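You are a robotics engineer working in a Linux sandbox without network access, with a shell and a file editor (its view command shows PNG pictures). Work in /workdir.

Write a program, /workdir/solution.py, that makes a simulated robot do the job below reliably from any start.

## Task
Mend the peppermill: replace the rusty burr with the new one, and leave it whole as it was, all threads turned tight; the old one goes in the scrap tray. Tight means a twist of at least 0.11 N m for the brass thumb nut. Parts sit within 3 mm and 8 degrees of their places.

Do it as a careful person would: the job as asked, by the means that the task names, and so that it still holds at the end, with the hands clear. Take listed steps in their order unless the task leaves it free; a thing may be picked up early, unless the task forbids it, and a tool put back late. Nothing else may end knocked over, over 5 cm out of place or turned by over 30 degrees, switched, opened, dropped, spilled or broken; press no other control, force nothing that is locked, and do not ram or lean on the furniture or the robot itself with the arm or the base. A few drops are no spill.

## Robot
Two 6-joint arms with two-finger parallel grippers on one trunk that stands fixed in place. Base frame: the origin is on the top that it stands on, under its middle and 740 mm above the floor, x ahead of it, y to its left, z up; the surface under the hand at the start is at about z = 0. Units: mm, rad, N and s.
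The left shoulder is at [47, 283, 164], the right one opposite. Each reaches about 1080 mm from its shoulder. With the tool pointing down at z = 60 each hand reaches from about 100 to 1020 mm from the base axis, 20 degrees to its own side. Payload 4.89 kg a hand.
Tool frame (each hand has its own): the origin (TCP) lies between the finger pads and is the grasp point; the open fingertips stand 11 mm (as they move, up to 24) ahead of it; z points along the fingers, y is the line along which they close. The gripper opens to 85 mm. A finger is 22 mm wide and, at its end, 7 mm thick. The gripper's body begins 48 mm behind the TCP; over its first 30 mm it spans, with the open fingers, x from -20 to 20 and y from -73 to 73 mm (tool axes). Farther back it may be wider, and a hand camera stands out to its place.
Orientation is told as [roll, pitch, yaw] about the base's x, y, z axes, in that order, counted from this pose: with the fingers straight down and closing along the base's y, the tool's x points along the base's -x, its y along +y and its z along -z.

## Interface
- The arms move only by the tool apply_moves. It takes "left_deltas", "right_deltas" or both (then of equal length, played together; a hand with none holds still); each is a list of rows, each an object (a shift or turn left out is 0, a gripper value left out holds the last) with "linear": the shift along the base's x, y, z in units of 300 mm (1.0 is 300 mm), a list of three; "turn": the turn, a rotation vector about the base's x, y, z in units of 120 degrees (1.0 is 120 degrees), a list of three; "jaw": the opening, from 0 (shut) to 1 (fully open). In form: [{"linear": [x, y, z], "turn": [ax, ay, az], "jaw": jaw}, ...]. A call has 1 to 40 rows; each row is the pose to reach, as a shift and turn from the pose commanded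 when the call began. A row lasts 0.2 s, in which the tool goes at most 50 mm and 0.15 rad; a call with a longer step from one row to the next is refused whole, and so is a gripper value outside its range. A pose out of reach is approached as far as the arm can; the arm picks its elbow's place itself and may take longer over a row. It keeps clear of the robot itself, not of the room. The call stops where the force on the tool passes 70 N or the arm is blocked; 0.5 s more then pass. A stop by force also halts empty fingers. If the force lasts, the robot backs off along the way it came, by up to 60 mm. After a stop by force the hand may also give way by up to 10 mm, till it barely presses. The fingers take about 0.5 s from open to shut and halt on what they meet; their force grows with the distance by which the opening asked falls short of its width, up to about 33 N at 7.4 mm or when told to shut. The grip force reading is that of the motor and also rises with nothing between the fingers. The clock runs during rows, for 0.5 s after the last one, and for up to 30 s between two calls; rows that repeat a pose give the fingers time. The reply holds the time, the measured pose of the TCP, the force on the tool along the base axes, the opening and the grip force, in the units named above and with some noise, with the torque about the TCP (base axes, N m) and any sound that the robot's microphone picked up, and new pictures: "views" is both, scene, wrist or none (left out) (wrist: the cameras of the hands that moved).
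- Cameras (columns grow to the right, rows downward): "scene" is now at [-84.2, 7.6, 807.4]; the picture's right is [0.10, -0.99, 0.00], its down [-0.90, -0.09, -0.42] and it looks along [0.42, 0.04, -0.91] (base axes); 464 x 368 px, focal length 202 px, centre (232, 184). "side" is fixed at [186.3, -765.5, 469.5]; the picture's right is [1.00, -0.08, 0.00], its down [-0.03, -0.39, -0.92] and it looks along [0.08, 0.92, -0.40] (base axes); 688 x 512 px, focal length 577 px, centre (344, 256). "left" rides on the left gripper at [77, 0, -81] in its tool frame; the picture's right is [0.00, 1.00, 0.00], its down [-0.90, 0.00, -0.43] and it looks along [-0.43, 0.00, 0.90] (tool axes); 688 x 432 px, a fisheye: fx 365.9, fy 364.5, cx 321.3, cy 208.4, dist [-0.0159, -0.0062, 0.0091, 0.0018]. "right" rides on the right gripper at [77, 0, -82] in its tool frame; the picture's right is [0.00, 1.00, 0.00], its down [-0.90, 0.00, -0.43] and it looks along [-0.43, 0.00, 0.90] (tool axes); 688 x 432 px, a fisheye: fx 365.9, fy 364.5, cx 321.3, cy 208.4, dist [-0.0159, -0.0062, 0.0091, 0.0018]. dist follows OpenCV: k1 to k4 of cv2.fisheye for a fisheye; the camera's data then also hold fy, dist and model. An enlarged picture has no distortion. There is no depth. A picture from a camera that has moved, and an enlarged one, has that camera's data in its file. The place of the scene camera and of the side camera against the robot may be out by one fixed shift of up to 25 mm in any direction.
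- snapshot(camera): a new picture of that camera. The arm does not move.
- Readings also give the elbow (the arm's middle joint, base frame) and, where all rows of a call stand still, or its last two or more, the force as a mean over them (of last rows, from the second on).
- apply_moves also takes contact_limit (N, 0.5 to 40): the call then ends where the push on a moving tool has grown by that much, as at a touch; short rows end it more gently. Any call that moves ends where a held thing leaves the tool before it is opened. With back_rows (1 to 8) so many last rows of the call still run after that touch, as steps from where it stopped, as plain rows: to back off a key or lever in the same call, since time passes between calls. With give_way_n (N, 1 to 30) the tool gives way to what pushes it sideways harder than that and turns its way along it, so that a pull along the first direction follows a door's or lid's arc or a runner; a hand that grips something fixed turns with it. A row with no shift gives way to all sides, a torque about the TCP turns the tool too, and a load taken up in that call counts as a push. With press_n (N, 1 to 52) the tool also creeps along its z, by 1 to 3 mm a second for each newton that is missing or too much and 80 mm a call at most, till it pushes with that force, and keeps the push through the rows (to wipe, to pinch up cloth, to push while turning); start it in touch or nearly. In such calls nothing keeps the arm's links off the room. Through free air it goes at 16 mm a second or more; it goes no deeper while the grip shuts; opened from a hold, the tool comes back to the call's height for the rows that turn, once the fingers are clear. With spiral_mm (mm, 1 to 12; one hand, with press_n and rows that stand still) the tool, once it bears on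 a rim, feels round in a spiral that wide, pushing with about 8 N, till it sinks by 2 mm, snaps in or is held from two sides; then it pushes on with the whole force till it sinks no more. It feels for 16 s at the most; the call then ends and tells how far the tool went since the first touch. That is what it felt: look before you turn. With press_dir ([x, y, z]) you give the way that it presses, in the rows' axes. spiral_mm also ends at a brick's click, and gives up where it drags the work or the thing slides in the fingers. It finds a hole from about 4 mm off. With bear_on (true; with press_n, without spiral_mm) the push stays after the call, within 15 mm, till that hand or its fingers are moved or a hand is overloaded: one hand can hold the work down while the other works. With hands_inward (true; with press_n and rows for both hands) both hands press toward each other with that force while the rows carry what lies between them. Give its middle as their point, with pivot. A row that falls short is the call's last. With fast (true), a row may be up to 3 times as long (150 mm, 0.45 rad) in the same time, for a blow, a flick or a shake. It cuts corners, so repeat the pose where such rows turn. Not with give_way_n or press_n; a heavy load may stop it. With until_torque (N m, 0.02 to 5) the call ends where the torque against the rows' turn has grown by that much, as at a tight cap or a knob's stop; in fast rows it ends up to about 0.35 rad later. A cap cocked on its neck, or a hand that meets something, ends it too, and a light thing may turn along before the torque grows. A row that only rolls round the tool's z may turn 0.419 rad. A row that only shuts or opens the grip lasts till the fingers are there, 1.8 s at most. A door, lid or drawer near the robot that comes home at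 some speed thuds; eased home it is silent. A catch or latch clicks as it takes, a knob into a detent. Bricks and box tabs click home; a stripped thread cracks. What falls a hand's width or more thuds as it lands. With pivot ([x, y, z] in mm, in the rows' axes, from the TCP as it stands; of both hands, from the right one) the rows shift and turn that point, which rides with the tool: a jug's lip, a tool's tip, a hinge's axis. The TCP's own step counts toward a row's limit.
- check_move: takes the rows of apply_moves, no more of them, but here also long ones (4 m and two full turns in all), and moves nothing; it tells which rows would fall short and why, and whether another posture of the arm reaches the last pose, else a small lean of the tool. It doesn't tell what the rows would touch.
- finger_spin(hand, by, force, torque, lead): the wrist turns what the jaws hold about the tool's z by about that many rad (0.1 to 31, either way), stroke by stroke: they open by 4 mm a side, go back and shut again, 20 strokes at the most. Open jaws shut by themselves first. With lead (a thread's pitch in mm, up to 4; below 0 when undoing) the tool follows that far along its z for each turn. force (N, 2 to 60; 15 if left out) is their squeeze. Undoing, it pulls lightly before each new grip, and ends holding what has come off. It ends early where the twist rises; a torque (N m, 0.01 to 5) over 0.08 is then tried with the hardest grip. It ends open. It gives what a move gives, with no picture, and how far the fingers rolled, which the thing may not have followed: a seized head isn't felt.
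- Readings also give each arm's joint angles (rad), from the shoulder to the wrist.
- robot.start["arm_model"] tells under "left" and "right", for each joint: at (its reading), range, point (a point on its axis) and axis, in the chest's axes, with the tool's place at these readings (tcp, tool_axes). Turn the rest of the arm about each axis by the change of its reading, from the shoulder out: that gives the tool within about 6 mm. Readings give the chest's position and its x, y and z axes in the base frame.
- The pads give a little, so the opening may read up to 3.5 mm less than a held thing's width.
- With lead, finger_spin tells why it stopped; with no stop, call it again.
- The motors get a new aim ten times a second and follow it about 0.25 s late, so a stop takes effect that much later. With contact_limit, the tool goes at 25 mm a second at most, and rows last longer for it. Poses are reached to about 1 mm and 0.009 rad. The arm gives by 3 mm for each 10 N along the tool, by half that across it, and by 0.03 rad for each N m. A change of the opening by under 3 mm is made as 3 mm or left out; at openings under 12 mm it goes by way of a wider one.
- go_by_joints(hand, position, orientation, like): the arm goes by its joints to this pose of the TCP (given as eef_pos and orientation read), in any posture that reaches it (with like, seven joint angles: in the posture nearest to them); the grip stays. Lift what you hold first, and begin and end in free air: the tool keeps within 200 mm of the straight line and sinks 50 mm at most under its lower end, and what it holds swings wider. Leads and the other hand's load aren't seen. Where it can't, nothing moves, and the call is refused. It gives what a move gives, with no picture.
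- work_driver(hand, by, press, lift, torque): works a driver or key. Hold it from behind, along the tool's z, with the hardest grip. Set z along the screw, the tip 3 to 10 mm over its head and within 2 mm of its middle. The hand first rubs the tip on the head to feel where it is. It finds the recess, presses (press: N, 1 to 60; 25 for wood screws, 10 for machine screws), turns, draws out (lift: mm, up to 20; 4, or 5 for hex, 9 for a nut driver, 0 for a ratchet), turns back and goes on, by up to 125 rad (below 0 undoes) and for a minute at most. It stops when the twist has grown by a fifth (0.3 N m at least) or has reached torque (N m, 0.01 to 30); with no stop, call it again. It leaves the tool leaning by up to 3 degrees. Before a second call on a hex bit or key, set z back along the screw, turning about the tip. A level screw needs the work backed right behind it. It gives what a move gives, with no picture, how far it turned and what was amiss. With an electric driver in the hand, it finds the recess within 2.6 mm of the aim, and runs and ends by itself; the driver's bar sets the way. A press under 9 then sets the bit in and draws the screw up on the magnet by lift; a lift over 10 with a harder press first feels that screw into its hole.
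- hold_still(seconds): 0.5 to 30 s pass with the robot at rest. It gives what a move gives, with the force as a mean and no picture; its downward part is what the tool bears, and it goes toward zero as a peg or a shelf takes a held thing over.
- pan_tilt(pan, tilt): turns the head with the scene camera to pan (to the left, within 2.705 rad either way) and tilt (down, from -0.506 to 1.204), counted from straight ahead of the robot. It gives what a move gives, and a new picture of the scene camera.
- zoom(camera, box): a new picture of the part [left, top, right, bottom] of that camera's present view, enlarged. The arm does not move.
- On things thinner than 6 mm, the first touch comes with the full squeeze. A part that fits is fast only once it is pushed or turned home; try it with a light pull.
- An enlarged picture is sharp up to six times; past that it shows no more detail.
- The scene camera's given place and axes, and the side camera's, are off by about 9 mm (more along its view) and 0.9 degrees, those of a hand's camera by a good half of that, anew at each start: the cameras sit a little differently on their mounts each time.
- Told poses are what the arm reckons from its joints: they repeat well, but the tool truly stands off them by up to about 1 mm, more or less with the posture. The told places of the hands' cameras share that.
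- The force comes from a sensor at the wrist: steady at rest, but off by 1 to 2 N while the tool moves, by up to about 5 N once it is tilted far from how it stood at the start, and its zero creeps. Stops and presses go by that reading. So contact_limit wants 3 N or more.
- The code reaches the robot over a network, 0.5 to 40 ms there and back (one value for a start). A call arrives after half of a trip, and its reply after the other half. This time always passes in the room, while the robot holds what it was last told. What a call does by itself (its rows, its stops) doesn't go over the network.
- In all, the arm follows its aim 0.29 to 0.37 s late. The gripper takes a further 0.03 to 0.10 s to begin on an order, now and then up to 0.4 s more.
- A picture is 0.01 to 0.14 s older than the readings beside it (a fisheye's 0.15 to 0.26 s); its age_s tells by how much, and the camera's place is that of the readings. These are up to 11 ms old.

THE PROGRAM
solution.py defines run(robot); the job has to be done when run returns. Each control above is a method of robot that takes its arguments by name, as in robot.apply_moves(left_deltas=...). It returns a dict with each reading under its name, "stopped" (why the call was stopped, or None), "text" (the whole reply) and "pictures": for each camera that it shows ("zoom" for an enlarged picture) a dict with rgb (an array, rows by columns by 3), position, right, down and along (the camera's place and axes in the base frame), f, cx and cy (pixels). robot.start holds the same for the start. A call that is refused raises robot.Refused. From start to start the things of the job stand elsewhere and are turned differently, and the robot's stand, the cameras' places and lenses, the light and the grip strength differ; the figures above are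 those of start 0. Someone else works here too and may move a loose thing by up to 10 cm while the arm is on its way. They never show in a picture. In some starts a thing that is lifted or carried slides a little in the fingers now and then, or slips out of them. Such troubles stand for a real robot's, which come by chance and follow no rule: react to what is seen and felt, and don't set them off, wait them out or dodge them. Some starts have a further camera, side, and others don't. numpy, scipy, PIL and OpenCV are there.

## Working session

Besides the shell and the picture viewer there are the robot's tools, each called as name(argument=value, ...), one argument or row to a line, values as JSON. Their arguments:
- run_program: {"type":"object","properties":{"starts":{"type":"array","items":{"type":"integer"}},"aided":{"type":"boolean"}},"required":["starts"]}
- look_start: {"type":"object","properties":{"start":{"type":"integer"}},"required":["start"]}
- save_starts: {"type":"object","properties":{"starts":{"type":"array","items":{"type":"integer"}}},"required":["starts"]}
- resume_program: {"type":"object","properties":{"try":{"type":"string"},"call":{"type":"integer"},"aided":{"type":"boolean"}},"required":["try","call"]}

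Start 0 reads:
clock: 0.0
left_eef_pos: [576.5, 234.2, 373.7]
left_orientation: [-0.002, 0.002, -0.001]
left_wrist_force: [-0.3, 0.0, -0.1]
left_moment: [0.0, -0.05, 0.0]
left_finger_gap: 85.1
left_grip_force: 0.1
left_joint angles: [0.098, 0.098, 0.0, 1.4, 1.496, 1.567, 0.098]
left_elbow: [101.0, 409.0, 587.0]
right_eef_pos: [506.5, -241.2, 385.4]
right_orientation: [0.0, 0.0, 0.0]
right_wrist_force: [-0.4, -0.1, 0.2]
right_moment: [0.01, -0.06, 0.0]
right_finger_gap: 85.1
right_grip_force: 0.1
right_joint angles: [0.098, -0.066, 0.0, 1.536, 1.47, 1.571, 0.098]
right_elbow: [31.0, -416.0, 587.9]
chest position: [-0.0, 0.1, 164.0]
chest axes: [[1.0, 0.0, 0.0], [0.0, 1.0, 0.0], [0.0, 0.0, 1.0]]
head pan, tilt: [0.099, 1.14]
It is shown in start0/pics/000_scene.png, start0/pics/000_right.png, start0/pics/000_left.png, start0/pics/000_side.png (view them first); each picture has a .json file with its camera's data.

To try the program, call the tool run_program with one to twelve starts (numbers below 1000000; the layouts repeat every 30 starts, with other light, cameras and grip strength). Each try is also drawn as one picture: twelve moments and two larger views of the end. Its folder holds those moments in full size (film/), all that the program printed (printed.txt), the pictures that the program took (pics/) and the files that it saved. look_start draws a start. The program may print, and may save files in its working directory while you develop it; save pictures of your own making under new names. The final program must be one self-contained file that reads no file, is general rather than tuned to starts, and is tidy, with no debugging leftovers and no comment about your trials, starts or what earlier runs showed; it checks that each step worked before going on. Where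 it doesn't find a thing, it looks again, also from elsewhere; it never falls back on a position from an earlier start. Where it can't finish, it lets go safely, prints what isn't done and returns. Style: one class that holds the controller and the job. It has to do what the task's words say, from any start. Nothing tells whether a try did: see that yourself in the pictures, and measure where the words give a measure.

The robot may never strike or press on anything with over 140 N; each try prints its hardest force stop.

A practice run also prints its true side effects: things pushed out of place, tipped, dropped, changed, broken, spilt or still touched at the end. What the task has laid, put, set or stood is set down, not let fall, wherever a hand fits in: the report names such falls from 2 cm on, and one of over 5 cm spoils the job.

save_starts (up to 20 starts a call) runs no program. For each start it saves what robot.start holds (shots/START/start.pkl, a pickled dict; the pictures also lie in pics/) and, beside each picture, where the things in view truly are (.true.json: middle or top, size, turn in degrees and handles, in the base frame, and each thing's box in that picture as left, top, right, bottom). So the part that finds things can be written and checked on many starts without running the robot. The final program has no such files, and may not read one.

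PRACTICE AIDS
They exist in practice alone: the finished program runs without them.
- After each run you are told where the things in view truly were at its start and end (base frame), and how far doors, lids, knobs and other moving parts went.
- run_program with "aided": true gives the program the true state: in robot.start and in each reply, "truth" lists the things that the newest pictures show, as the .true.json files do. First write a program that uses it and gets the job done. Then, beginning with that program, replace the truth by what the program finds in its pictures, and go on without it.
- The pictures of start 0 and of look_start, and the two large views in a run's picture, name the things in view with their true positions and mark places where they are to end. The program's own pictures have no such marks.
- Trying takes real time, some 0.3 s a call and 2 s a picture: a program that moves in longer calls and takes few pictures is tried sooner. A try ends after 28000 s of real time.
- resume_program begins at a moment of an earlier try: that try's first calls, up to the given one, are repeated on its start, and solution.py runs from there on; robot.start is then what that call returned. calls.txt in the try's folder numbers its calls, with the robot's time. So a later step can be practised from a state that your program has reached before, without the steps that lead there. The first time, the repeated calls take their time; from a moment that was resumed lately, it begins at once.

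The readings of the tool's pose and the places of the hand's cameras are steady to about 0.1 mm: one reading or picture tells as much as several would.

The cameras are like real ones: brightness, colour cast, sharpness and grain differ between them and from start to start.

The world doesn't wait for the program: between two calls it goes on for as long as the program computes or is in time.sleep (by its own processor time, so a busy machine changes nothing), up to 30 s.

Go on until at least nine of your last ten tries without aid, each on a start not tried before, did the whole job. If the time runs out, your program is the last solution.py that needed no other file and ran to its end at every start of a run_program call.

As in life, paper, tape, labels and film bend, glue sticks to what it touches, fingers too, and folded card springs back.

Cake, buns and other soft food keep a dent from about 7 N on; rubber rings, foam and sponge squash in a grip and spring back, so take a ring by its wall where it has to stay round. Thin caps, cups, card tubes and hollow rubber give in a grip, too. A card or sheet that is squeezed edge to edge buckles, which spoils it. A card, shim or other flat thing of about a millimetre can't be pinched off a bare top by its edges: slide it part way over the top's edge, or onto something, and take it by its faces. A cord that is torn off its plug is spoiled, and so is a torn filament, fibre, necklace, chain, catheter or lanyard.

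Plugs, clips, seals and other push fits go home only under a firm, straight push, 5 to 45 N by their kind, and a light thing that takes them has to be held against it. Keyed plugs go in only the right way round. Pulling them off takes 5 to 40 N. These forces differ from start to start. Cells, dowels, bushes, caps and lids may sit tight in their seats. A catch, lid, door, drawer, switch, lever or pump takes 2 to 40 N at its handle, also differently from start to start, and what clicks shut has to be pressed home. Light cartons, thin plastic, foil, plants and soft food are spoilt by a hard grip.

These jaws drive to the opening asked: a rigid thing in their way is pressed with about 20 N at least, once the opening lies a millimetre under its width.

```bash
cd /workdir; ls -laR . | head -50; cat start0/pics/*.json; nproc; free -g; python3 -c "import cv2, numpy, scipy, sys; print(cv2.__version__, numpy.__version__, scipy.__version__, sys.version)"
```

```text
.:
total 16
drwxr-xr-x  4 agent agent 4096 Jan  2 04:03 .
drwxr-xr-x 22 root  root  4096 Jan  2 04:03 ..
drwxr-xr-x  2 agent agent 4096 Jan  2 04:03 pics
drwxr-xr-x  3 agent agent 4096 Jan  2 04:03 start0

./pics:
total 8
drwxr-xr-x 2 agent agent 4096 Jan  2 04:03 .
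drwxr-xr-x 4 agent agent 4096 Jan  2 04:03 ..

./start0:
total 12
drwxr-xr-x 3 agent agent 4096 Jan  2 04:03 .
drwxr-xr-x 4 agent agent 4096 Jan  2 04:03 ..
drwxr-xr-x 2 agent agent 4096 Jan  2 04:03 pics

./start0/pics:
total 1608
drwxr-xr-x 2 agent agent   4096 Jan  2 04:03 .
drwxr-xr-x 3 agent agent   4096 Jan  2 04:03 ..
-rw-r--r-- 1 agent agent    271 Jan  1  1970 000_left.json
-rw-r--r-- 1 agent agent 413475 Jan  1  1970 000_left.png
-rw-r--r-- 1 agent agent    269 Jan  1  1970 000_right.json
-rw-r--r-- 1 agent agent 464564 Jan  1  1970 000_right.png
-rw-r--r-- 1 agent agent    192 Jan  1  1970 000_scene.json
-rw-r--r-- 1 agent agent 253640 Jan  1  1970 000_scene.png
-rw-r--r-- 1 agent agent    196 Jan  1  1970 000_side.json
-rw-r--r-- 1 agent agent 486707 Jan  1  1970 000_side.png
{"position": [500.4, 235.2, 455.4], "right": [-0.0008, 1.0, -0.0032], "down": [0.9034, 0.0021, 0.4287], "along": [0.4287, -0.0026, -0.9034], "f": 365.9, "cx": 321.3, "cy": 208.4, "fy": 364.5, "dist": [-0.0159, -0.0062, 0.0091, 0.0018], "model": "fisheye", "age_s": 0.188}{"position": [428.9, -241.1, 466.3], "right": [-0.0008, 1.0, -0.0004], "down": [0.903, 0.001, 0.4296], "along": [0.4296, -0.0001, -0.903], "f": 365.9, "cx": 321.3, "cy": 208.4, "fy": 364.5, "dist": [-0.0159, -0.0062, 0.0091, 0.0018], "model": "fisheye", "age_s": 0.197}{"position": [-84.2, 7.6, 807.4], "right": [0.0996, -0.995, 0.0], "down": [-0.9038, -0.0905, -0.4182], "along": [0.4161, 0.0417, -0.9084], "f": 202.0, "cx": 232.0, "cy": 184.0, "age_s": 0.047}{"position": [186.3, -765.5, 469.5], "right": [0.9964, -0.0847, 0.0], "down": [-0.0335, -0.3941, -0.9185], "along": [0.0778, 0.9152, -0.3955], "f": 576.6, "cx": 344.0, "cy": 256.0, "age_s": 0.042}2
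               total        used        free      shared  buff/cache   available
Mem:               3           0           3           0           0           3
Swap:              0           0           0
4.12.0 2.3.5 1.16.1 3.13.15 (main, Aug  5 2026, 12:25:43) [GCC 15.3.0]
```

View /workdir/start0/pics/000_scene.png

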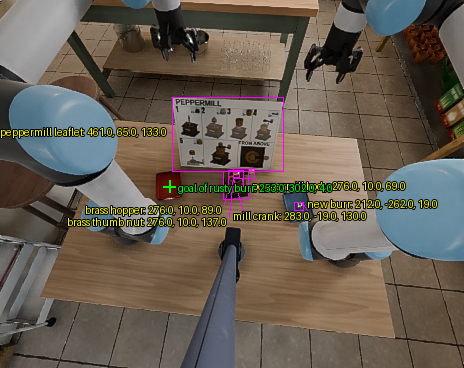

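View /workdir/start0/pics/000_right.png

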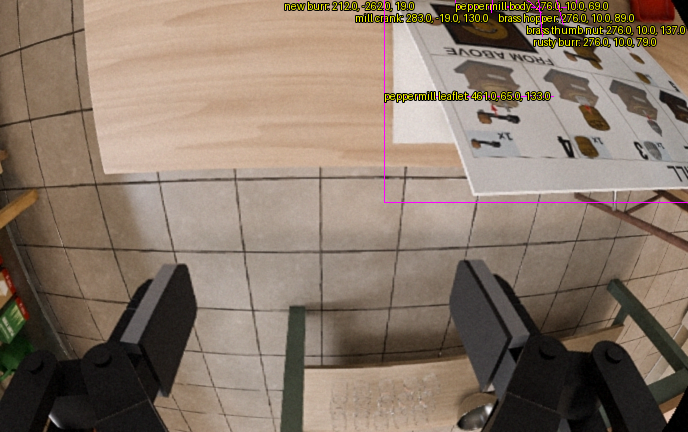

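View /workdir/start0/pics/000_left.png

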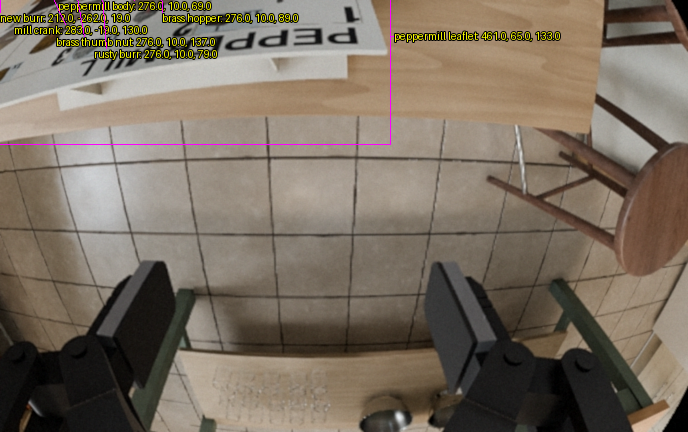

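View /workdir/start0/pics/000_side.png

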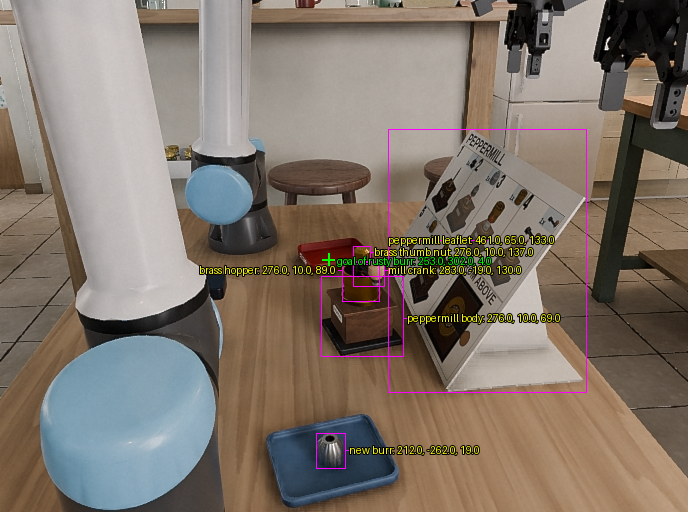

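save_starts(
  starts=[0,1,2,3,4,5,6,7,8,9,10,11,12,13,14],
)

```text
shots/0: start.pkl, pics/000_scene.true.json, pics/000_right.true.json, pics/000_left.true.json, pics/000_side.true.json
shots/1: start.pkl, pics/000_scene.true.json, pics/000_right.true.json, pics/000_left.true.json, pics/000_side.true.json
shots/2: start.pkl, pics/000_scene.true.json, pics/000_right.true.json, pics/000_left.true.json, pics/000_side.true.json
shots/3: start.pkl, pics/000_scene.true.json, pics/000_right.true.json, pics/000_left.true.json, pics/000_side.true.json
shots/4: start.pkl, pics/000_scene.true.json, pics/000_right.true.json, pics/000_left.true.json, pics/000_side.true.json
shots/5: start.pkl, pics/000_scene.true.json, pics/000_right.true.json, pics/000_left.true.json, pics/000_side.true.json
shots/6: start.pkl, pics/000_scene.true.json, pics/000_right.true.json, pics/000_left.true.json, pics/000_side.true.json
shots/7: start.pkl, pics/000_scene.true.json, pics/000_right.true.json, pics/000_left.true.json, pics/000_side.true.json
shots/8: start.pkl, pics/000_scene.true.json, pics/000_right.true.json, pics/000_left.true.json, pics/000_side.true.json
shots/9: start.pkl, pics/000_scene.true.json, pics/000_right.true.json, pics/000_left.true.json, pics/000_side.true.json
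shots/10: start.pkl, pics/000_scene.true.json, pics/000_right.true.json, pics/000_left.true.json, pics/000_side.true.json
shots/11: start.pkl, pics/000_scene.true.json, pics/000_right.true.json, pics/000_left.true.json, pics/000_side.true.json
shots/12: start.pkl, pics/000_scene.true.json, pics/000_right.true.json, pics/000_left.true.json, pics/000_side.true.json
shots/13: start.pkl, pics/000_scene.true.json, pics/000_right.true.json, pics/000_left.true.json, pics/000_side.true.json
shots/14: start.pkl, pics/000_scene.true.json, pics/000_right.true.json, pics/000_left.true.json, pics/000_side.true.json
```

save_starts(
  starts=[15,16,17,18,19,20,21,22,23,24,25,26,27,28,29],
)

```text
shots/15: start.pkl, pics/000_scene.true.json, pics/000_right.true.json, pics/000_left.true.json, pics/000_side.true.json
shots/16: start.pkl, pics/000_scene.true.json, pics/000_right.true.json, pics/000_left.true.json, pics/000_side.true.json
shots/17: start.pkl, pics/000_scene.true.json, pics/000_right.true.json, pics/000_left.true.json, pics/000_side.true.json
shots/18: start.pkl, pics/000_scene.true.json, pics/000_right.true.json, pics/000_left.true.json, pics/000_side.true.json
shots/19: start.pkl, pics/000_scene.true.json, pics/000_right.true.json, pics/000_left.true.json, pics/000_side.true.json
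shots/20: start.pkl, pics/000_scene.true.json, pics/000_right.true.json, pics/000_left.true.json, pics/000_side.true.json
shots/21: start.pkl, pics/000_scene.true.json, pics/000_right.true.json, pics/000_left.true.json, pics/000_side.true.json
shots/22: start.pkl, pics/000_scene.true.json, pics/000_right.true.json, pics/000_left.true.json, pics/000_side.true.json
shots/23: start.pkl, pics/000_scene.true.json, pics/000_right.true.json, pics/000_left.true.json, pics/000_side.true.json
shots/24: start.pkl, pics/000_scene.true.json, pics/000_right.true.json, pics/000_left.true.json, pics/000_side.true.json
shots/25: start.pkl, pics/000_scene.true.json, pics/000_right.true.json, pics/000_left.true.json, pics/000_side.true.json
shots/26: start.pkl, pics/000_scene.true.json, pics/000_right.true.json, pics/000_left.true.json, pics/000_side.true.json
shots/27: start.pkl, pics/000_scene.true.json, pics/000_right.true.json, pics/000_left.true.json, pics/000_side.true.json
shots/28: start.pkl, pics/000_scene.true.json, pics/000_right.true.json, pics/000_left.true.json, pics/000_side.true.json
shots/29: start.pkl, pics/000_scene.true.json, pics/000_right.true.json, pics/000_left.true.json, pics/000_side.true.json
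```

```bash
cd /workdir; ls -R shots/0; cat shots/0/pics/000_scene.true.json; echo; python3 -c "
import pickle
s=pickle.load(open('shots/0/start.pkl','rb'))
for k,v in s.items():
    if k=='pictures':
        for c,p in v.items(): print(c,{a:(b.shape if hasattr(b,'shape') and b.ndim>1 else b) for a,b in p.items()})
    else: print(k,repr(v))
"
```

```text
shots/0:
pics
start.pkl

shots/0/pics:
000_left.json
000_left.png
000_left.true.json
000_right.json
000_right.png
000_right.true.json
000_scene.json
000_scene.png
000_scene.true.json
000_side.json
000_side.png
000_side.true.json
{"time_s": 0.0, "things": [{"name": "peppermill body", "centre": [276.0, 10.0, 69.0], "size": [100.0, 100.0, 137.0], "yaw": -76.0, "tilt": 0, "foot_top_z": [0.0, 137.0], "box": [223, 171, 248, 199]}, {"name": "new burr", "centre": [212.0, -262.0, 19.0], "size": [32.0, 32.0, 27.0], "yaw": -77.0, "tilt": 0, "foot_top_z": [5.0, 32.0], "box": [294, 202, 303, 210]}, {"name": "brass hopper", "centre": [276.0, 10.0, 89.0], "size": [58.0, 58.0, 48.0], "yaw": -76.0, "tilt": 0, "foot_top_z": [65.0, 113.0], "box": [228, 170, 243, 186]}, {"name": "mill crank", "centre": [283.0, -19.0, 130.0], "size": [81.0, 22.0, 30.0], "yaw": -76.0, "tilt": 0, "foot_top_z": [115.0, 145.0], "box": [233, 168, 254, 178]}, {"name": "brass thumb nut", "centre": [276.0, 10.0, 137.0], "size": [25.0, 25.0, 19.0], "yaw": -76.0, "tilt": 0, "foot_top_z": [127.0, 146.0], "box": [233, 170, 239, 177]}, {"name": "rusty burr", "centre": [276.0, 10.0, 79.0], "size": [32.0, 32.0, 27.0], "yaw": -76.0, "tilt": 0, "foot_top_z": [65.0, 92.0]}, {"name": "mill scrap", "top": [253.0, 302.0, 4.0], "size": [104.0, 124.0], "yaw": -76.0}, {"name": "peppermill leaflet", "centre": [461.0, 65.0, 133.0], "size": [420.0, 193.0, 265.0], "yaw": -88.0, "tilt":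 0, "foot_top_z": [0.0, 265.0], "box": [172, 97, 283, 171]}]}
stopped None
text 'clock: 0.0\nleft_eef_pos: [576.5, 234.2, 373.7]\nleft_orientation: [-0.002, 0.002, -0.001]\nleft_wrist_force: [-0.3, 0.0, -0.1]\nleft_moment: [0.0, -0.05, 0.0]\nleft_finger_gap: 85.1\nleft_grip_force: 0.1\nleft_joint angles: [0.098, 0.098, 0.0, 1.4, 1.496, 1.567, 0.098]\nleft_elbow: [101.0, 409.0, 587.0]\nright_eef_pos: [506.5, -241.2, 385.4]\nright_orientation: [0.0, 0.0, 0.0]\nright_wrist_force: [-0.4, -0.1, 0.2]\nright_moment: [0.01, -0.06, 0.0]\nright_finger_gap: 85.1\nright_grip_force: 0.1\nright_joint angles: [0.098, -0.066, 0.0, 1.536, 1.47, 1.571, 0.098]\nright_elbow: [31.0, -416.0, 587.9]\nchest position: [-0.0, 0.1, 164.0]\nchest axes: [[1.0, 0.0, 0.0], [0.0, 1.0, 0.0], [0.0, 0.0, 1.0]]\nhead pan, tilt: [0.099, 1.14]'
clock 0.0
left_eef_pos [576.5, 234.2, 373.7]
left_orientation [-0.002, 0.002, -0.001]
left_wrist_force [-0.3, 0.0, -0.1]
left_moment [0.0, -0.05, 0.0]
left_finger_gap 85.1
left_grip_force 0.1
left_joint angles [0.098, 0.098, 0.0, 1.4, 1.496, 1.567, 0.098]
left_elbow [101.0, 409.0, 587.0]
right_eef_pos [506.5, -241.2, 385.4]
right_orientation [0.0, 0.0, 0.0]
right_wrist_force [-0.4, -0.1, 0.2]
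right_moment [0.01, -0.06, 0.0]
right_finger_gap 85.1
right_grip_force 0.1
right_joint angles [0.098, -0.066, 0.0, 1.536, 1.47, 1.571, 0.098]
right_elbow [31.0, -416.0, 587.9]
chest position [-0.0, 0.1, 164.0]
chest axes [[1.0, 0.0, 0.0], [0.0, 1.0, 0.0], [0.0, 0.0, 1.0]]
head pan, tilt [0.099, 1.14]
scene {'position': array([-84.2,   7.6, 807.4]), 'right': array([ 0.0996, -0.995 ,  0.    ]), 'down': array([-0.9038, -0.0905, -0.4182]), 'along': array([ 0.4161,  0.0417, -0.9084]), 'f': 202.0, 'cx': 232.0, 'cy': 184.0, 'age_s': 0.047, 'rgb': (368, 464, 3)}
right {'position': array([ 428.9, -241.1,  466.3]), 'right': array([-8.e-04,  1.e+00, -4.e-04]), 'down': array([0.903 , 0.001 , 0.4296]), 'along': array([ 4.296e-01, -1.000e-04, -9.030e-01]), 'f': 365.9, 'cx': 321.3, 'cy': 208.4, 'fy': 364.5, 'dist': array([-0.0159, -0.0062,  0.0091,  0.0018]), 'model': 'fisheye', 'age_s': 0.197, 'rgb': (432, 688, 3)}
left {'position': array([500.4, 235.2, 455.4]), 'right': array([-8.0e-04,  1.0e+00, -3.2e-03]), 'down': array([0.9034, 0.0021, 0.4287]), 'along': array([ 0.4287, -0.0026, -0.9034]), 'f': 365.9, 'cx': 321.3, 'cy': 208.4, 'fy': 364.5, 'dist': array([-0.0159, -0.0062,  0.0091,  0.0018]), 'model': 'fisheye', 'age_s': 0.188, 'rgb': (432, 688, 3)}
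side {'position': array([ 186.3, -765.5,  469.5]), 'right': array([ 0.9964, -0.0847,  0.    ]), 'down': array([-0.0335, -0.3941, -0.9185]), 'along': array([ 0.0778,  0.9152, -0.3955]), 'f': 576.6, 'cx': 344.0, 'cy': 256.0, 'age_s': 0.042, 'rgb': (512, 688, 3)}
arm_model {'left': {'at': [0.09756, 0.09791, 0.00017, 1.39923, 1.49592, 1.56818, 0.09739], 'range': [[-2.96706, 2.96706], [-1.65806, 1.95477], [0.0, 0.0], [0.03491, 2.86234], [-1.15192, 4.76475], [-2.96706, 2.96706], [-3.05433, 3.05433]], 'point': [[60.0, 420.0, 0.0], [46.6, 282.7, 0.0], [46.6, 282.7, 0.0], [100.6, 409.0, 423.0], [489.7, 370.9, 451.9], [477.3, 244.5, 451.9], [576.7, 234.5, 351.7]], 'axis': [[0.0, 0.0, -1.0], [0.0974, 0.9952, 0.0], [0.0, 0.0, 0.0], [0.0974, 0.9952, 0.0], [-0.0974, -0.9952, 0.0], [0.9952, -0.0974, -0.0012], [0.0014, 0.0025, 1.0]], 'slides': [False, False, False, False, False, False, False], 'tcp': [576.5, 234.2, 209.7], 'tool_axes': [[-1.0, 0.0002, 0.0014], [0.0002, 1.0, -0.0025], [-0.0014, -0.0025, -1.0]]}, 'right': {'at': [0.09826, -0.06597, 0.0, 1.53572, 1.46922, 1.57045, 0.09826], 'range': [[-2.96706, 2.96706], [-1.65806, 1.95477], [0.0, 0.0], [0.03491, 2.86234], [-1.15192, 4.76475], [-2.96706, 2.96706], [-3.05433, 3.05433]], 'point': [[60.0, -420.0, 0.0], [46.5, -282.7, 0.0], [46.5, -282.7, 0.0], [31.5, -415.8, 424.1], [419.6, -377.5, 463.6], [407.1, -251.1, 463.6], [506.6, -241.3, 363.6]], 'axis': [[0.0, 0.0, 1.0], [-0.0981, 0.9952, 0.0], [0.0, 0.0, 0.0], [-0.0981, 0.9952, 0.0], [0.0981, -0.9952, 0.0], [-0.9952, -0.0981, 0.0007], [-0.0007, 0.0003, -1.0]], 'slides': [False, False, False, False, False, False, False], 'tcp': [506.5, -241.2, 221.5], 'tool_axes': [[-1.0, 0.0, 0.0007], [0.0, 1.0, 0.0003], [-0.0007, 0.0003, -1.0]]}}
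```

```bash
cd /workdir; cat > tab.py <<'E'
import pickle, json, glob
for i in range(30):
    s=pickle.load(open(f'shots/{i}/start.pkl','rb'))
    T={}
    for f in glob.glob(f'shots/{i}/pics/*.true.json'):
        for t in json.load(open(f))['things']: T[t['name']]=t
    print(i, list(s['pictures'].keys()), s['left_eef_pos'], s['right_eef_pos'], s['head pan, tilt'], s['chest position'])
    for n,t in T.items():
        print('    ',n,t.get('centre',t.get('top')),t['size'],t['yaw'],t.get('foot_top_z'))
E
python3 tab.py | head -120
```

```text
0 ['scene', 'right', 'left', 'side'] [576.5, 234.2, 373.7] [506.5, -241.2, 385.4] [0.099, 1.14] [-0.0, 0.1, 164.0]
     peppermill body [276.0, 10.0, 69.0] [100.0, 100.0, 137.0] -76.0 [0.0, 137.0]
     new burr [212.0, -262.0, 19.0] [32.0, 32.0, 27.0] -77.0 [5.0, 32.0]
     brass hopper [276.0, 10.0, 89.0] [58.0, 58.0, 48.0] -76.0 [65.0, 113.0]
     mill crank [283.0, -19.0, 130.0] [81.0, 22.0, 30.0] -76.0 [115.0, 145.0]
     brass thumb nut [276.0, 10.0, 137.0] [25.0, 25.0, 19.0] -76.0 [127.0, 146.0]
     rusty burr [276.0, 10.0, 79.0] [32.0, 32.0, 27.0] -76.0 [65.0, 92.0]
     mill scrap [253.0, 302.0, 4.0] [104.0, 124.0] -76.0 None
     peppermill leaflet [461.0, 65.0, 133.0] [420.0, 193.0, 265.0] -88.0 [0.0, 265.0]
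1 ['scene', 'right', 'left', 'side'] [549.8, 390.8, 349.9] [450.2, -151.6, 404.3] [-0.023, 1.016] [0.1, 0.0, 163.9]
     peppermill body [424.0, 99.0, 69.0] [100.0, 100.0, 137.0] -37.0 [0.0, 137.0]
     new burr [320.0, -334.0, 19.0] [32.0, 32.0, 27.0] -105.0 [5.0, 32.0]
     brass hopper [424.0, 99.0, 89.0] [58.0, 58.0, 48.0] -37.0 [65.0, 113.0]
     mill crank [448.0, 81.0, 130.0] [81.0, 22.0, 30.0] -37.0 [115.0, 145.0]
     brass thumb nut [424.0, 99.0, 137.0] [25.0, 25.0, 19.0] -37.0 [127.0, 146.0]
     rusty burr [424.0, 99.0, 79.0] [32.0, 32.0, 27.0] -37.0 [65.0, 92.0]
     mill scrap [483.0, 291.0, 4.0] [104.0, 124.0] -70.0 None
     scrap tray [483.0, 291.0, 11.0] [110.0, 130.0, 22.0] -70.0 [0.0, 22.0]
     peppermill leaflet [619.0, -12.0, 133.0] [420.0, 193.0, 265.0] -89.0 [0.0, 265.0]
2 ['scene', 'right', 'left', 'side'] [464.9, 97.0, 376.0] [480.1, -289.6, 380.8] [0.079, 1.14] [-0.0, 0.1, 164.0]
     peppermill body [302.0, -63.0, 69.0] [100.0, 100.0, 137.0] -67.0 [0.0, 137.0]
     new burr [186.0, -277.0, 19.0] [32.0, 32.0, 27.0] -96.0 [5.0, 32.0]
     brass hopper [302.0, -63.0, 89.0] [58.0, 58.0, 48.0] -67.0 [65.0, 113.0]
     mill crank [314.0, -91.0, 130.0] [81.0, 22.0, 30.0] -67.0 [115.0, 145.0]
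     brass thumb nut [302.0, -63.0, 137.0] [25.0, 25.0, 19.0] -67.0 [127.0, 146.0]
     rusty burr [302.0, -63.0, 79.0] [32.0, 32.0, 27.0] -67.0 [65.0, 92.0]
     mill scrap [284.0, 282.0, 4.0] [104.0, 124.0] -98.0 None
     peppermill leaflet [480.0, 50.0, 133.0] [420.0, 193.0, 265.0] -90.0 [0.0, 265.0]
3 ['scene', 'right', 'left', 'side'] [554.6, 84.4, 350.4] [484.0, -284.0, 310.7] [0.086, 1.059] [0.3, 0.1, 163.9]
     peppermill body [233.0, -52.0, 69.0] [100.0, 100.0, 137.0] -124.0 [0.0, 137.0]
     new burr [142.0, -248.0, 19.0] [32.0, 32.0, 27.0] -80.0 [5.0, 32.0]
     brass hopper [233.0, -52.0, 89.0] [58.0, 58.0, 48.0] -124.0 [65.0, 113.0]
     mill crank [217.0, -77.0, 130.0] [81.0, 22.0, 30.0] -124.0 [115.0, 145.0]
     brass thumb nut [233.0, -52.0, 137.0] [25.0, 25.0, 19.0] -124.0 [127.0, 146.0]
     rusty burr [233.0, -52.0, 79.0] [32.0, 32.0, 27.0] -124.0 [65.0, 92.0]
     mill scrap [218.0, 284.0, 4.0] [104.0, 124.0] -119.0 None
     peppermill leaflet [454.0, 140.0, 133.0] [420.0, 193.0, 265.0] -84.0 [0.0, 265.0]
4 ['scene', 'right', 'left', 'side'] [474.5, -12.5, 391.1] [365.7, -509.2, 395.2] [-0.246, 1.07] [-0.0, 0.0, 163.9]
     peppermill body [362.0, -202.0, 69.0] [100.0, 100.0, 137.0] -114.0 [0.0, 137.0]
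     new burr [302.0, -407.0, 19.0] [32.0, 32.0, 27.0] -102.0 [5.0, 32.0]
     brass hopper [362.0, -202.0, 89.0] [58.0, 58.0, 48.0] -114.0 [65.0, 113.0]
     mill crank [349.0, -230.0, 130.0] [81.0, 22.0, 30.0] -114.0 [115.0, 145.0]
     brass thumb nut [362.0, -202.0, 137.0] [25.0, 25.0, 19.0] -114.0 [127.0, 146.0]
     rusty burr [362.0, -202.0, 79.0] [32.0, 32.0, 27.0] -114.0 [65.0, 92.0]
     mill scrap [364.0, 186.0, 4.0] [104.0, 124.0] -62.0 None
     peppermill leaflet [567.0, -105.0, 133.0] [420.0, 193.0, 265.0] -90.0 [0.0, 265.0]
     blue spares tray [302.0, -407.0, 6.0] [110.0, 130.0, 12.0] -102.0 [0.0, 12.0]
     scrap tray [364.0, 186.0, 11.0] [110.0, 130.0, 22.0] -62.0 [0.0, 22.0]
5 ['scene', 'right', 'left', 'side'] [466.3, 460.9, 361.3] [388.0, 29.3, 330.3] [0.44, 1.173] [-0.2, -0.0, 164.0]
     peppermill body [211.0, 100.0, 69.0] [100.0, 100.0, 137.0] -94.0 [0.0, 137.0]
     new burr [229.0, -177.0, 19.0] [32.0, 32.0, 27.0] -114.0 [5.0, 32.0]
     brass hopper [211.0, 100.0, 89.0] [58.0, 58.0, 48.0] -94.0 [65.0, 113.0]
     mill crank [209.0, 69.0, 130.0] [81.0, 22.0, 30.0] -94.0 [115.0, 145.0]
     brass thumb nut [211.0, 100.0, 137.0] [25.0, 25.0, 19.0] -94.0 [127.0, 146.0]
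     rusty burr [211.0, 100.0, 79.0] [32.0, 32.0, 27.0] -94.0 [65.0, 92.0]
     mill scrap [222.0, 345.0, 4.0] [104.0, 124.0] -113.0 None
     peppermill leaflet [445.0, 55.0, 133.0] [420.0, 193.0, 265.0] -86.0 [0.0, 265.0]
     blue spares tray [229.0, -177.0, 6.0] [110.0, 130.0, 12.0] -114.0 [0.0, 12.0]
     scrap tray [222.0, 345.0, 11.0] [110.0, 130.0, 22.0] -113.0 [0.0, 22.0]
6 ['scene', 'right', 'left', 'side'] [467.6, 82.0, 402.8] [551.5, -355.0, 321.0] [0.145, 1.117] [-0.1, 0.1, 163.9]
     peppermill body [264.0, -86.0, 69.0] [100.0, 100.0, 137.0] -91.0 [0.0, 137.0]
     new burr [199.0, -269.0, 19.0] [32.0, 32.0, 27.0] -101.0 [5.0, 32.0]
     brass hopper [264.0, -86.0, 89.0] [58.0, 58.0, 48.0] -91.0 [65.0, 113.0]
     mill crank [264.0, -116.0, 130.0] [81.0, 22.0, 30.0] -91.0 [115.0, 145.0]
     brass thumb nut [264.0, -86.0, 137.0] [25.0, 25.0, 19.0] -91.0 [127.0, 146.0]
     rusty burr [264.0, -86.0, 79.0] [32.0, 32.0, 27.0] -91.0 [65.0, 92.0]
     mill scrap [278.0, 380.0, 4.0] [104.0, 124.0] -53.0 None
     peppermill leaflet [504.0, 171.0, 133.0] [420.0, 193.0, 265.0] -91.0 [0.0, 265.0]
7 ['scene', 'right', 'left', 'side'] [517.1, 217.6, 371.1] [598.5, -375.8, 328.8] [0.082, 1.031] [-0.1, 0.1, 164.2]
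     peppermill body [296.0, -23.0, 69.0] [100.0, 100.0, 137.0] -52.0 [0.0, 137.0]
     new burr [246.0, -329.0, 19.0] [32.0, 32.0, 27.0] -65.0 [5.0, 32.0]
     brass hopper [296.0, -23.0, 89.0] [58.0, 58.0, 48.0] -52.0 [65.0, 113.0]
     mill crank [315.0, -47.0, 130.0] [81.0, 22.0, 30.0] -52.0 [115.0, 145.0]
     brass thumb nut [296.0, -23.0, 137.0] [25.0, 25.0, 19.0] -52.0 [127.0, 146.0]
     rusty burr [296.0, -23.0, 79.0] [32.0, 32.0, 27.0] -52.0 [65.0, 92.0]
     mill scrap [262.0, 328.0, 4.0] [104.0, 124.0] -123.0 None
     peppermill leaflet [493.0, -78.0, 133.0] [420.0, 193.0, 265.0] -90.0 [0.0, 265.0]
8 ['scene', 'right', 'left', 'side'] [581.2, 253.6, 332.2] [457.0, -129.3, 400.0] [0.016, 1.063] [0.0, -0.2, 164.0]
     peppermill body [296.0, 33.0, 69.0] [100.0, 100.0, 137.0] -118.0 [0.0, 137.0]
     new burr [275.0, -259.0, 19.0] [32.0, 32.0, 27.0] -120.0 [5.0, 32.0]
     brass hopper [296.0, 33.0, 89.0] [58.0, 58.0, 48.0] -118.0 [65.0, 113.0]
     mill crank [281.0, 6.0, 130.0] [81.0, 22.0, 30.0] -118.0 [115.0, 145.0]
     brass thumb nut [296.0, 33.0, 137.0] [25.0, 25.0, 19.0] -118.0 [127.0, 146.0]
     rusty burr [296.0, 33.0, 79.0] [32.0, 32.0, 27.0] -118.0 [65.0, 92.0]
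     mill scrap [204.0, 304.0, 4.0] [104.0, 124.0] -126.0 None
     peppermill leaflet [521.0, 33.0, 133.0] [420.0, 193.0, 265.0] -88.0 [0.0, 265.0]
9 ['scene', 'right', 'left', 'side'] [444.3, 402.3, 347.4] [557.7, -64.6, 349.9] [0.265, 1.18] [0.1, -0.0, 164.1]
     peppermill body [241.0, 90.0, 69.0] [100.0, 100.0, 137.0] -102.0 [0.0, 137.0]
     new burr [184.0, -276.0, 19.0] [32.0, 32.0, 27.0] -76.0 [5.0, 32.0]
     brass hopper [241.0, 90.0, 89.0] [58.0, 58.0, 48.0] -102.0 [65.0, 113.0]
     mill crank [235.0, 60.0, 130.0] [81.0, 22.0, 30.0] -102.0 [115.0, 145.0]
     brass thumb nut [241.0, 90.0, 137.0] [25.0, 25.0, 19.0] -102.0 [127.0, 146.0]
     rusty burr [241.0, 90.0, 79.0] [32.0, 32.0, 27.0] -102.0 [65.0, 92.0]
     mill scrap [247.0, 336.0, 4.0] [104.0, 124.0] -116.0 None
     peppermill leaflet [470.0, 83.0, 133.0] [420.0, 193.0, 265.0] -84.0 [0.0, 265.0]
     scrap tray [247.0, 336.0, 11.0] [110.0, 130.0, 22.0] -116.0 [0.0, 22.0]
10 ['scene', 'right', 'left', 'side'] [469.9, -67.1, 404.5] [451.5, -581.6, 329.2] [-0.129, 1.058] [-0.0, -0.0, 163.9]
     peppermill body [268.0, -164.0, 69.0] [100.0, 100.0, 137.0] -27.0 [0.0, 137.0]
     new burr [234.0, -333.0, 19.0] [32.0, 32.0, 27.0] -103.0 [5.0, 32.0]
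     brass hopper [268.0, -164.0, 89.0] [58.0, 58.0, 48.0] -27.0 [65.0, 113.0]
     mill crank [295.0, -178.0, 130.0] [81.0, 22.0, 30.0] -27.0 [115.0, 145.0]
     brass thumb nut [268.0, -164.0, 137.0] [25.0, 25.0, 19.0] -27.0 [127.0, 146.0]
     rusty burr [268.0, -164.0, 79.0] [32.0, 32.0, 27.0] -27.0 [65.0, 92.0]
     mill scrap [166.0, 167.0, 4.0] [104.0, 124.0] -72.0 None
     peppermill leaflet [477.0, -104.0, 133.0] [420.0, 193.0, 265.0] -89.0 [0.0, 265.0]
11 ['scene', 'right', 'left', 'side'] [614.1, 193.3, 310.5] [629.5, -465.6, 304.7] [-0.14, 0.82] [0.0, 0.1, 163.9]
     peppermill body [464.0, -109.0, 69.0] [100.0, 100.0, 137.0] -94.0 [0.0, 137.0]
     new burr [376.0, -336.0, 19.0] [32.0, 32.0, 27.0] -64.0 [5.0, 32.0]
     brass hopper [464.0, -109.0, 89.0] [58.0, 58.0, 48.0] -94.0 [65.0, 113.0]
     mill crank [462.0, -139.0, 130.0] [81.0, 22.0, 30.0] -94.0 [115.0, 145.0]
     brass thumb nut [464.0, -109.0, 137.0] [25.0, 25.0, 19.0] -94.0 [127.0, 146.0]
     rusty burr [464.0, -109.0, 79.0] [32.0, 32.0, 27.0] -94.0 [65.0, 92.0]
     mill scrap [423.0, 323.0, 4.0] [104.0, 124.0] -51.0 None
     peppermill leaflet [630.0, 0.0, 133.0] [420.0, 193.0, 265.0] -90.0 [0.0, 265.0]
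     scrap tray [423.0, 323.0, 11.0] [110.0, 130.0, 22.0] -51.0 [0.0, 22.0]
     blue spares tray [376.0, -336.0, 6.0] [110.0, 130.0, 12.0] -64.0 [0.0, 12.0]
12 ['scene', 'right', 'left', 'side'] [501.1, 252.6, 399.6] [565.2, -201.7, 320.6] [0.129, 1.044] [0.1, 0.1, 163.8]
     peppermill body [395.0, 34.0, 69.0] [100.0, 100.0, 137.0] -134.0 [0.0, 137.0]
     new burr [304.0, -289.0, 19.0] [32.0, 32.0, 27.0] -96.0 [5.0, 32.0]
     brass hopper [395.0, 34.0, 89.0] [58.0, 58.0, 48.0] -134.0 [65.0, 113.0]
```

```bash
cd /workdir; mkdir -p v; python3 -c "
import cv2, numpy as np
for k in range(2):
    ims=[cv2.imread(f'shots/{i}/pics/000_scene.png') for i in range(k*15,k*15+15)]
    ims=[cv2.resize(im[60:300,82:382],None,fx=1.3,fy=1.3,interpolation=cv2.INTER_CUBIC) for im in ims]
    cv2.imwrite(f'v/m{k}.png',np.vstack([np.hstack(ims[r*5:r*5+5]) for r in range(3)]))
"
```

```text
(no output)
```

View /workdir/v/m0.png

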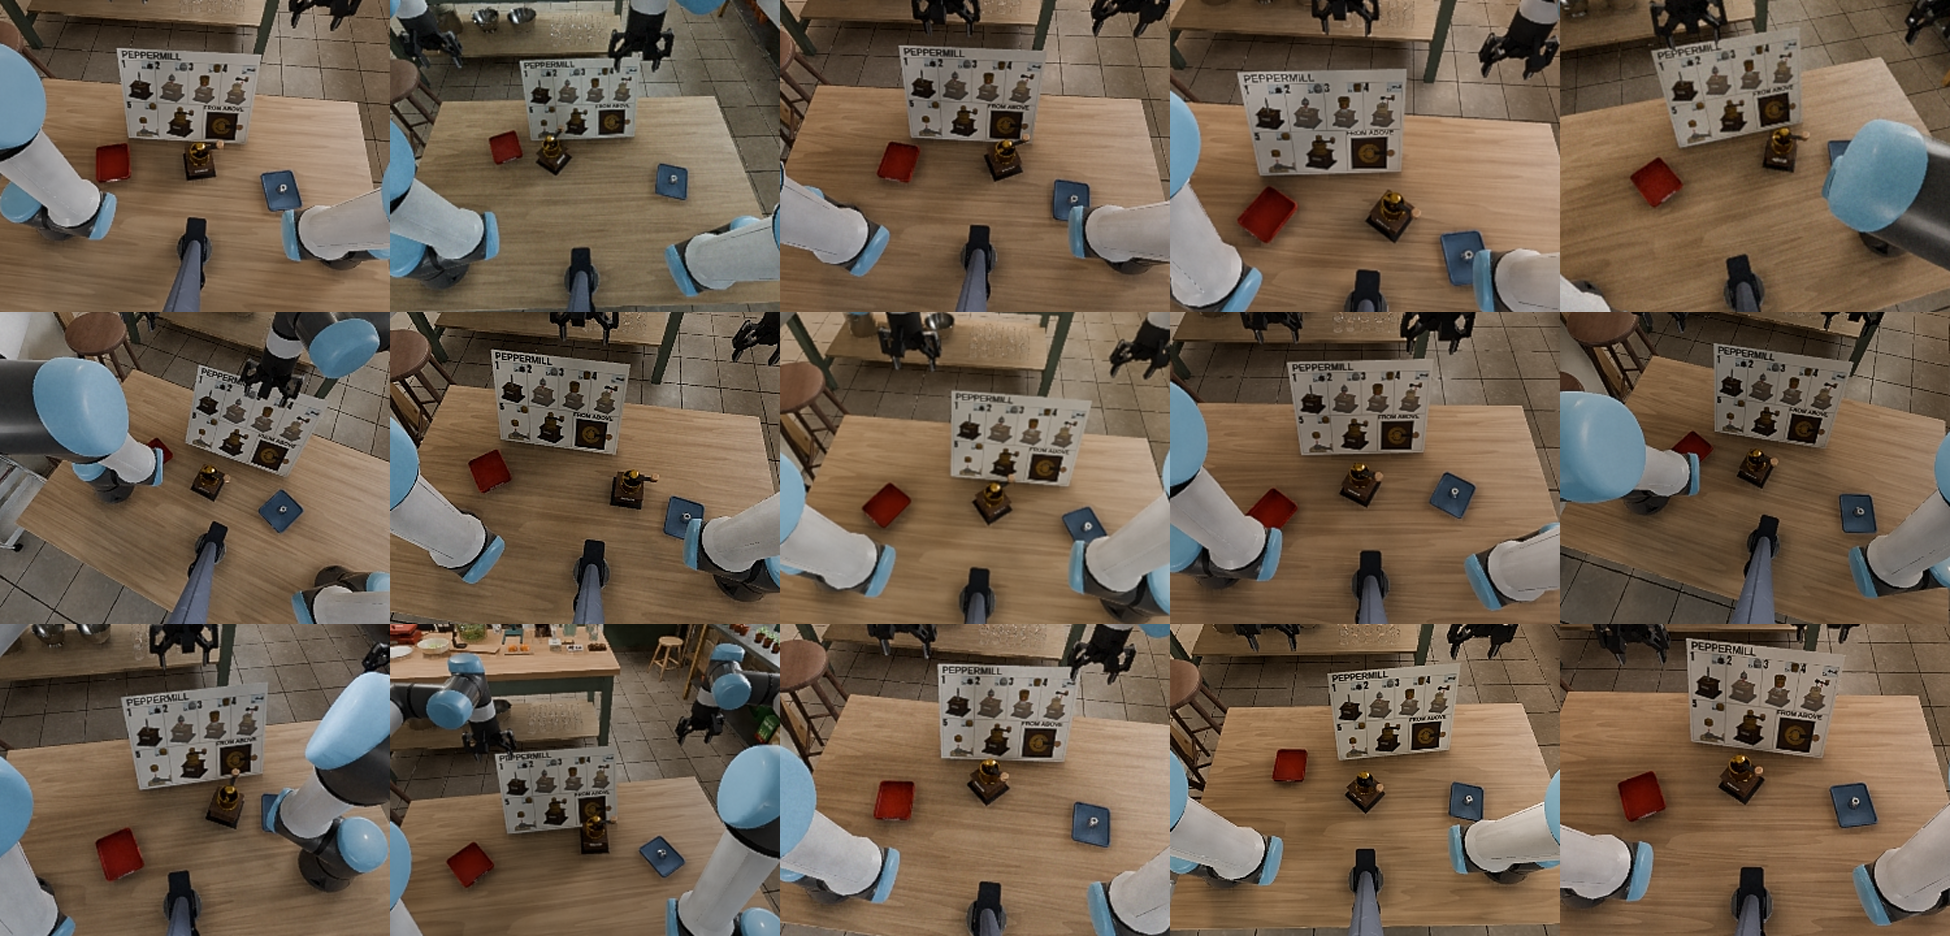

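```bash
cd /workdir; cat > tab.py <<'E'
import pickle, json, glob
for i in range(30):
    s=pickle.load(open(f'shots/{i}/start.pkl','rb'))
    T={}
    for f in glob.glob(f'shots/{i}/pics/*.true.json'):
        for t in json.load(open(f))['things']: T[t['name']]=t
    def g(n):
        if n not in T: return '-'
        t=T[n]; c=t.get('centre',t.get('top')); return f"({c[0]:.0f},{c[1]:.0f},{t['yaw']:.0f})"
    print(i, 'side' in s['pictures'], 'mill',g('peppermill body'),'crank',T['mill crank']['yaw'],'burr',g('new burr'),'scrap',g('mill scrap'),'leaf',g('peppermill leaflet'), T['peppermill body']['size'], T['brass hopper']['foot_top_z'], set(T)-{'peppermill body','new burr','brass hopper','mill crank','brass thumb nut','rusty burr','mill scrap','peppermill leaflet','scrap tray','blue spares tray'} or '')
E
python3 tab.py
cat > solution.py <<'E'
import numpy as np, cv2
def proj(p, X):
    d=np.array(X)-p['position']
    z=d@p['along']
    return p['cx']+p['f']*(d@p['right'])/z, p['cy']+p['f']*(d@p['down'])/z
def run(robot):
    s=robot.start
    r=robot.zoom(camera='scene', box=[168,92,288,182])
    print(r['text'])
    print({k:(v.shape if hasattr(v,'shape') and v.ndim>1 else v) for k,v in r['pictures']['zoom'].items()})
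    r=robot.zoom(camera='scene', box=[170,95,230,140])
    r=robot.zoom(camera='scene', box=[225,95,285,140])
    r=robot.zoom(camera='scene', box=[170,130,230,175])
    r=robot.zoom(camera='scene', box=[225,130,285,175])
    r=robot.zoom(camera='side', box=[300,235,430,365])
    r=robot.zoom(camera='side', box=[280,410,390,500])
    r=robot.zoom(camera='scene', box=[205,160,270,210])
E
```

```text
0 True mill (276,10,-76) crank -76.0 burr (212,-262,-77) scrap (253,302,-76) leaf (461,65,-88) [100.0, 100.0, 137.0] [65.0, 113.0] 
1 True mill (424,99,-37) crank -37.0 burr (320,-334,-105) scrap (483,291,-70) leaf (619,-12,-89) [100.0, 100.0, 137.0] [65.0, 113.0] 
2 True mill (302,-63,-67) crank -67.0 burr (186,-277,-96) scrap (284,282,-98) leaf (480,50,-90) [100.0, 100.0, 137.0] [65.0, 113.0] 
3 True mill (233,-52,-124) crank -124.0 burr (142,-248,-80) scrap (218,284,-119) leaf (454,140,-84) [100.0, 100.0, 137.0] [65.0, 113.0] 
4 True mill (362,-202,-114) crank -114.0 burr (302,-407,-102) scrap (364,186,-62) leaf (567,-105,-90) [100.0, 100.0, 137.0] [65.0, 113.0] 
5 True mill (211,100,-94) crank -94.0 burr (229,-177,-114) scrap (222,345,-113) leaf (445,55,-86) [100.0, 100.0, 137.0] [65.0, 113.0] 
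6 True mill (264,-86,-91) crank -91.0 burr (199,-269,-101) scrap (278,380,-53) leaf (504,171,-91) [100.0, 100.0, 137.0] [65.0, 113.0] 
7 True mill (296,-23,-52) crank -52.0 burr (246,-329,-65) scrap (262,328,-123) leaf (493,-78,-90) [100.0, 100.0, 137.0] [65.0, 113.0] 
8 True mill (296,33,-118) crank -118.0 burr (275,-259,-120) scrap (204,304,-126) leaf (521,33,-88) [100.0, 100.0, 137.0] [65.0, 113.0] 
9 True mill (241,90,-102) crank -102.0 burr (184,-276,-76) scrap (247,336,-116) leaf (470,83,-84) [100.0, 100.0, 137.0] [65.0, 113.0] 
10 True mill (268,-164,-27) crank -27.0 burr (234,-333,-103) scrap (166,167,-72) leaf (477,-104,-89) [100.0, 100.0, 137.0] [65.0, 113.0] 
11 True mill (464,-109,-94) crank -94.0 burr (376,-336,-64) scrap (423,323,-51) leaf (630,0,-90) [100.0, 100.0, 137.0] [65.0, 113.0] 
12 True mill (395,34,-134) crank -134.0 burr (304,-289,-96) scrap (304,317,-84) leaf (601,4,-85) [100.0, 100.0, 137.0] [65.0, 113.0] 
13 True mill (285,-1,-134) crank -134.0 burr (251,-347,-104) scrap (402,269,-91) leaf (542,-105,-85) [100.0, 100.0, 137.0] [65.0, 113.0] 
14 True mill (341,38,-124) crank -124.0 burr (276,-285,-82) scrap (290,325,-65) leaf (556,-15,-98) [100.0, 100.0, 137.0] [65.0, 113.0] 
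15 True mill (227,40,-107) crank -107.0 burr (229,-313,-70) scrap (221,284,-71) leaf (506,12,-89) [100.0, 100.0, 137.0] [65.0, 113.0] 
16 True mill (280,-9,-51) crank -51.0 burr (380,-233,-61) scrap (340,219,-67) leaf (603,-122,-88) [100.0, 100.0, 137.0] [65.0, 113.0] 
17 True mill (277,-77,-83) crank -83.0 burr (203,-376,-90) scrap (210,242,-113) leaf (465,6,-94) [100.0, 100.0, 137.0] [65.0, 113.0] 
18 True mill (393,-78,-121) crank -121.0 burr (336,-405,-74) scrap (258,121,-98) leaf (577,-108,-91) [100.0, 100.0, 137.0] [65.0, 113.0] 
19 True mill (152,67,-60) crank -60.0 burr (206,-333,-63) scrap (176,282,-121) leaf (452,-42,-93) [100.0, 100.0, 137.0] [65.0, 113.0] 
20 True mill (234,101,-149) crank -149.0 burr (207,-283,-114) scrap (182,276,-69) leaf (445,45,-95) [100.0, 100.0, 137.0] [65.0, 113.0] 
21 True mill (236,93,-37) crank -37.0 burr (251,-244,-91) scrap (266,332,-96) leaf (551,131,-99) [100.0, 100.0, 137.0] [65.0, 113.0] 
22 True mill (164,48,-35) crank -35.0 burr (223,-324,-72) scrap (317,292,-63) leaf (435,-79,-90) [100.0, 100.0, 137.0] [65.0, 113.0] 
23 True mill (301,-27,-82) crank -82.0 burr (284,-292,-73) scrap (332,259,-65) leaf (489,-90,-88) [100.0, 100.0, 137.0] [65.0, 113.0] 
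24 True mill (217,-21,-85) crank -85.0 burr (233,-274,-84) scrap (193,261,-107) leaf (464,2,-94) [100.0, 100.0, 137.0] [65.0, 113.0] 
25 True mill (324,-7,-151) crank -151.0 burr (190,-291,-79) scrap (334,287,-77) leaf (533,44,-89) [100.0, 100.0, 137.0] [65.0, 113.0] 
26 True mill (221,-10,-69) crank -69.0 burr (272,-221,-102) scrap (195,268,-114) leaf (487,-15,-88) [100.0, 100.0, 137.0] [65.0, 113.0] 
27 True mill (283,65,-73) crank -73.0 burr (221,-292,-100) scrap (234,275,-60) leaf (471,55,-92) [100.0, 100.0, 137.0] [65.0, 113.0] 
28 True mill (317,-179,-93) crank -93.0 burr (253,-389,-114) scrap (195,239,-84) leaf (504,-8,-84) [100.0, 100.0, 137.0] [65.0, 113.0] 
29 True mill (295,-28,-82) crank -82.0 burr (234,-287,-101) scrap (226,321,-101) leaf (514,-96,-87) [100.0, 100.0, 137.0] [65.0, 113.0] 
```

run_program(
  starts=[0],
  aided=true,
)

```text
start 0: the program ran to its end; ended at 0 s after 8 calls; force stops 0; side effects: none; picture: runs/003_start0/film.png
truly, at the start (base frame, mm): peppermill body middle [276.0, 10.0, 69.0], turned -76.0 degrees; new burr middle [212.0, -262.0, 19.0], turned -77.0 degrees; brass hopper middle [276.0, 10.0, 89.0], turned -76.0 degrees; mill crank middle [283.0, -19.0, 130.0], turned -76.0 degrees; brass thumb nut middle [276.0, 10.0, 137.0], turned -76.0 degrees; rusty burr middle [276.0, 10.0, 79.0], turned -76.0 degrees; mill scrap top [253.0, 302.0, 4.0], turned -76.0 degrees; peppermill leaflet middle [461.0, 65.0, 133.0], turned -88.0 degrees
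truly, at the end (base frame, mm): peppermill body middle [276.0, 10.0, 69.0], turned -76.0 degrees; new burr middle [212.0, -262.0, 19.0], turned -77.0 degrees; brass hopper middle [276.0, 10.0, 89.0], turned -76.0 degrees; mill crank middle [283.0, -19.0, 130.0], turned -76.0 degrees; brass thumb nut middle [276.0, 10.0, 137.0], turned -76.0 degrees; rusty burr middle [276.0, 10.0, 79.0], turned -76.0 degrees; mill scrap top [253.0, 302.0, 4.0], turned -76.0 degrees; peppermill leaflet middle [461.0, 65.0, 133.0], turned -88.0 degrees
3.87 times; it has an f, cx and cy of its own
{'position': array([-84.2,   7.6, 807.4]), 'right': array([ 0.0996, -0.995 ,  0.    ]), 'down': array([-0.9038, -0.0905, -0.4182]), 'along': array([ 0.4161,  0.0417, -0.9084]), 'f': 781.1, 'cx': 247.5, 'cy': 365.7, 'age_s': 0.017, 'rgb': (368, 464, 3)}
```

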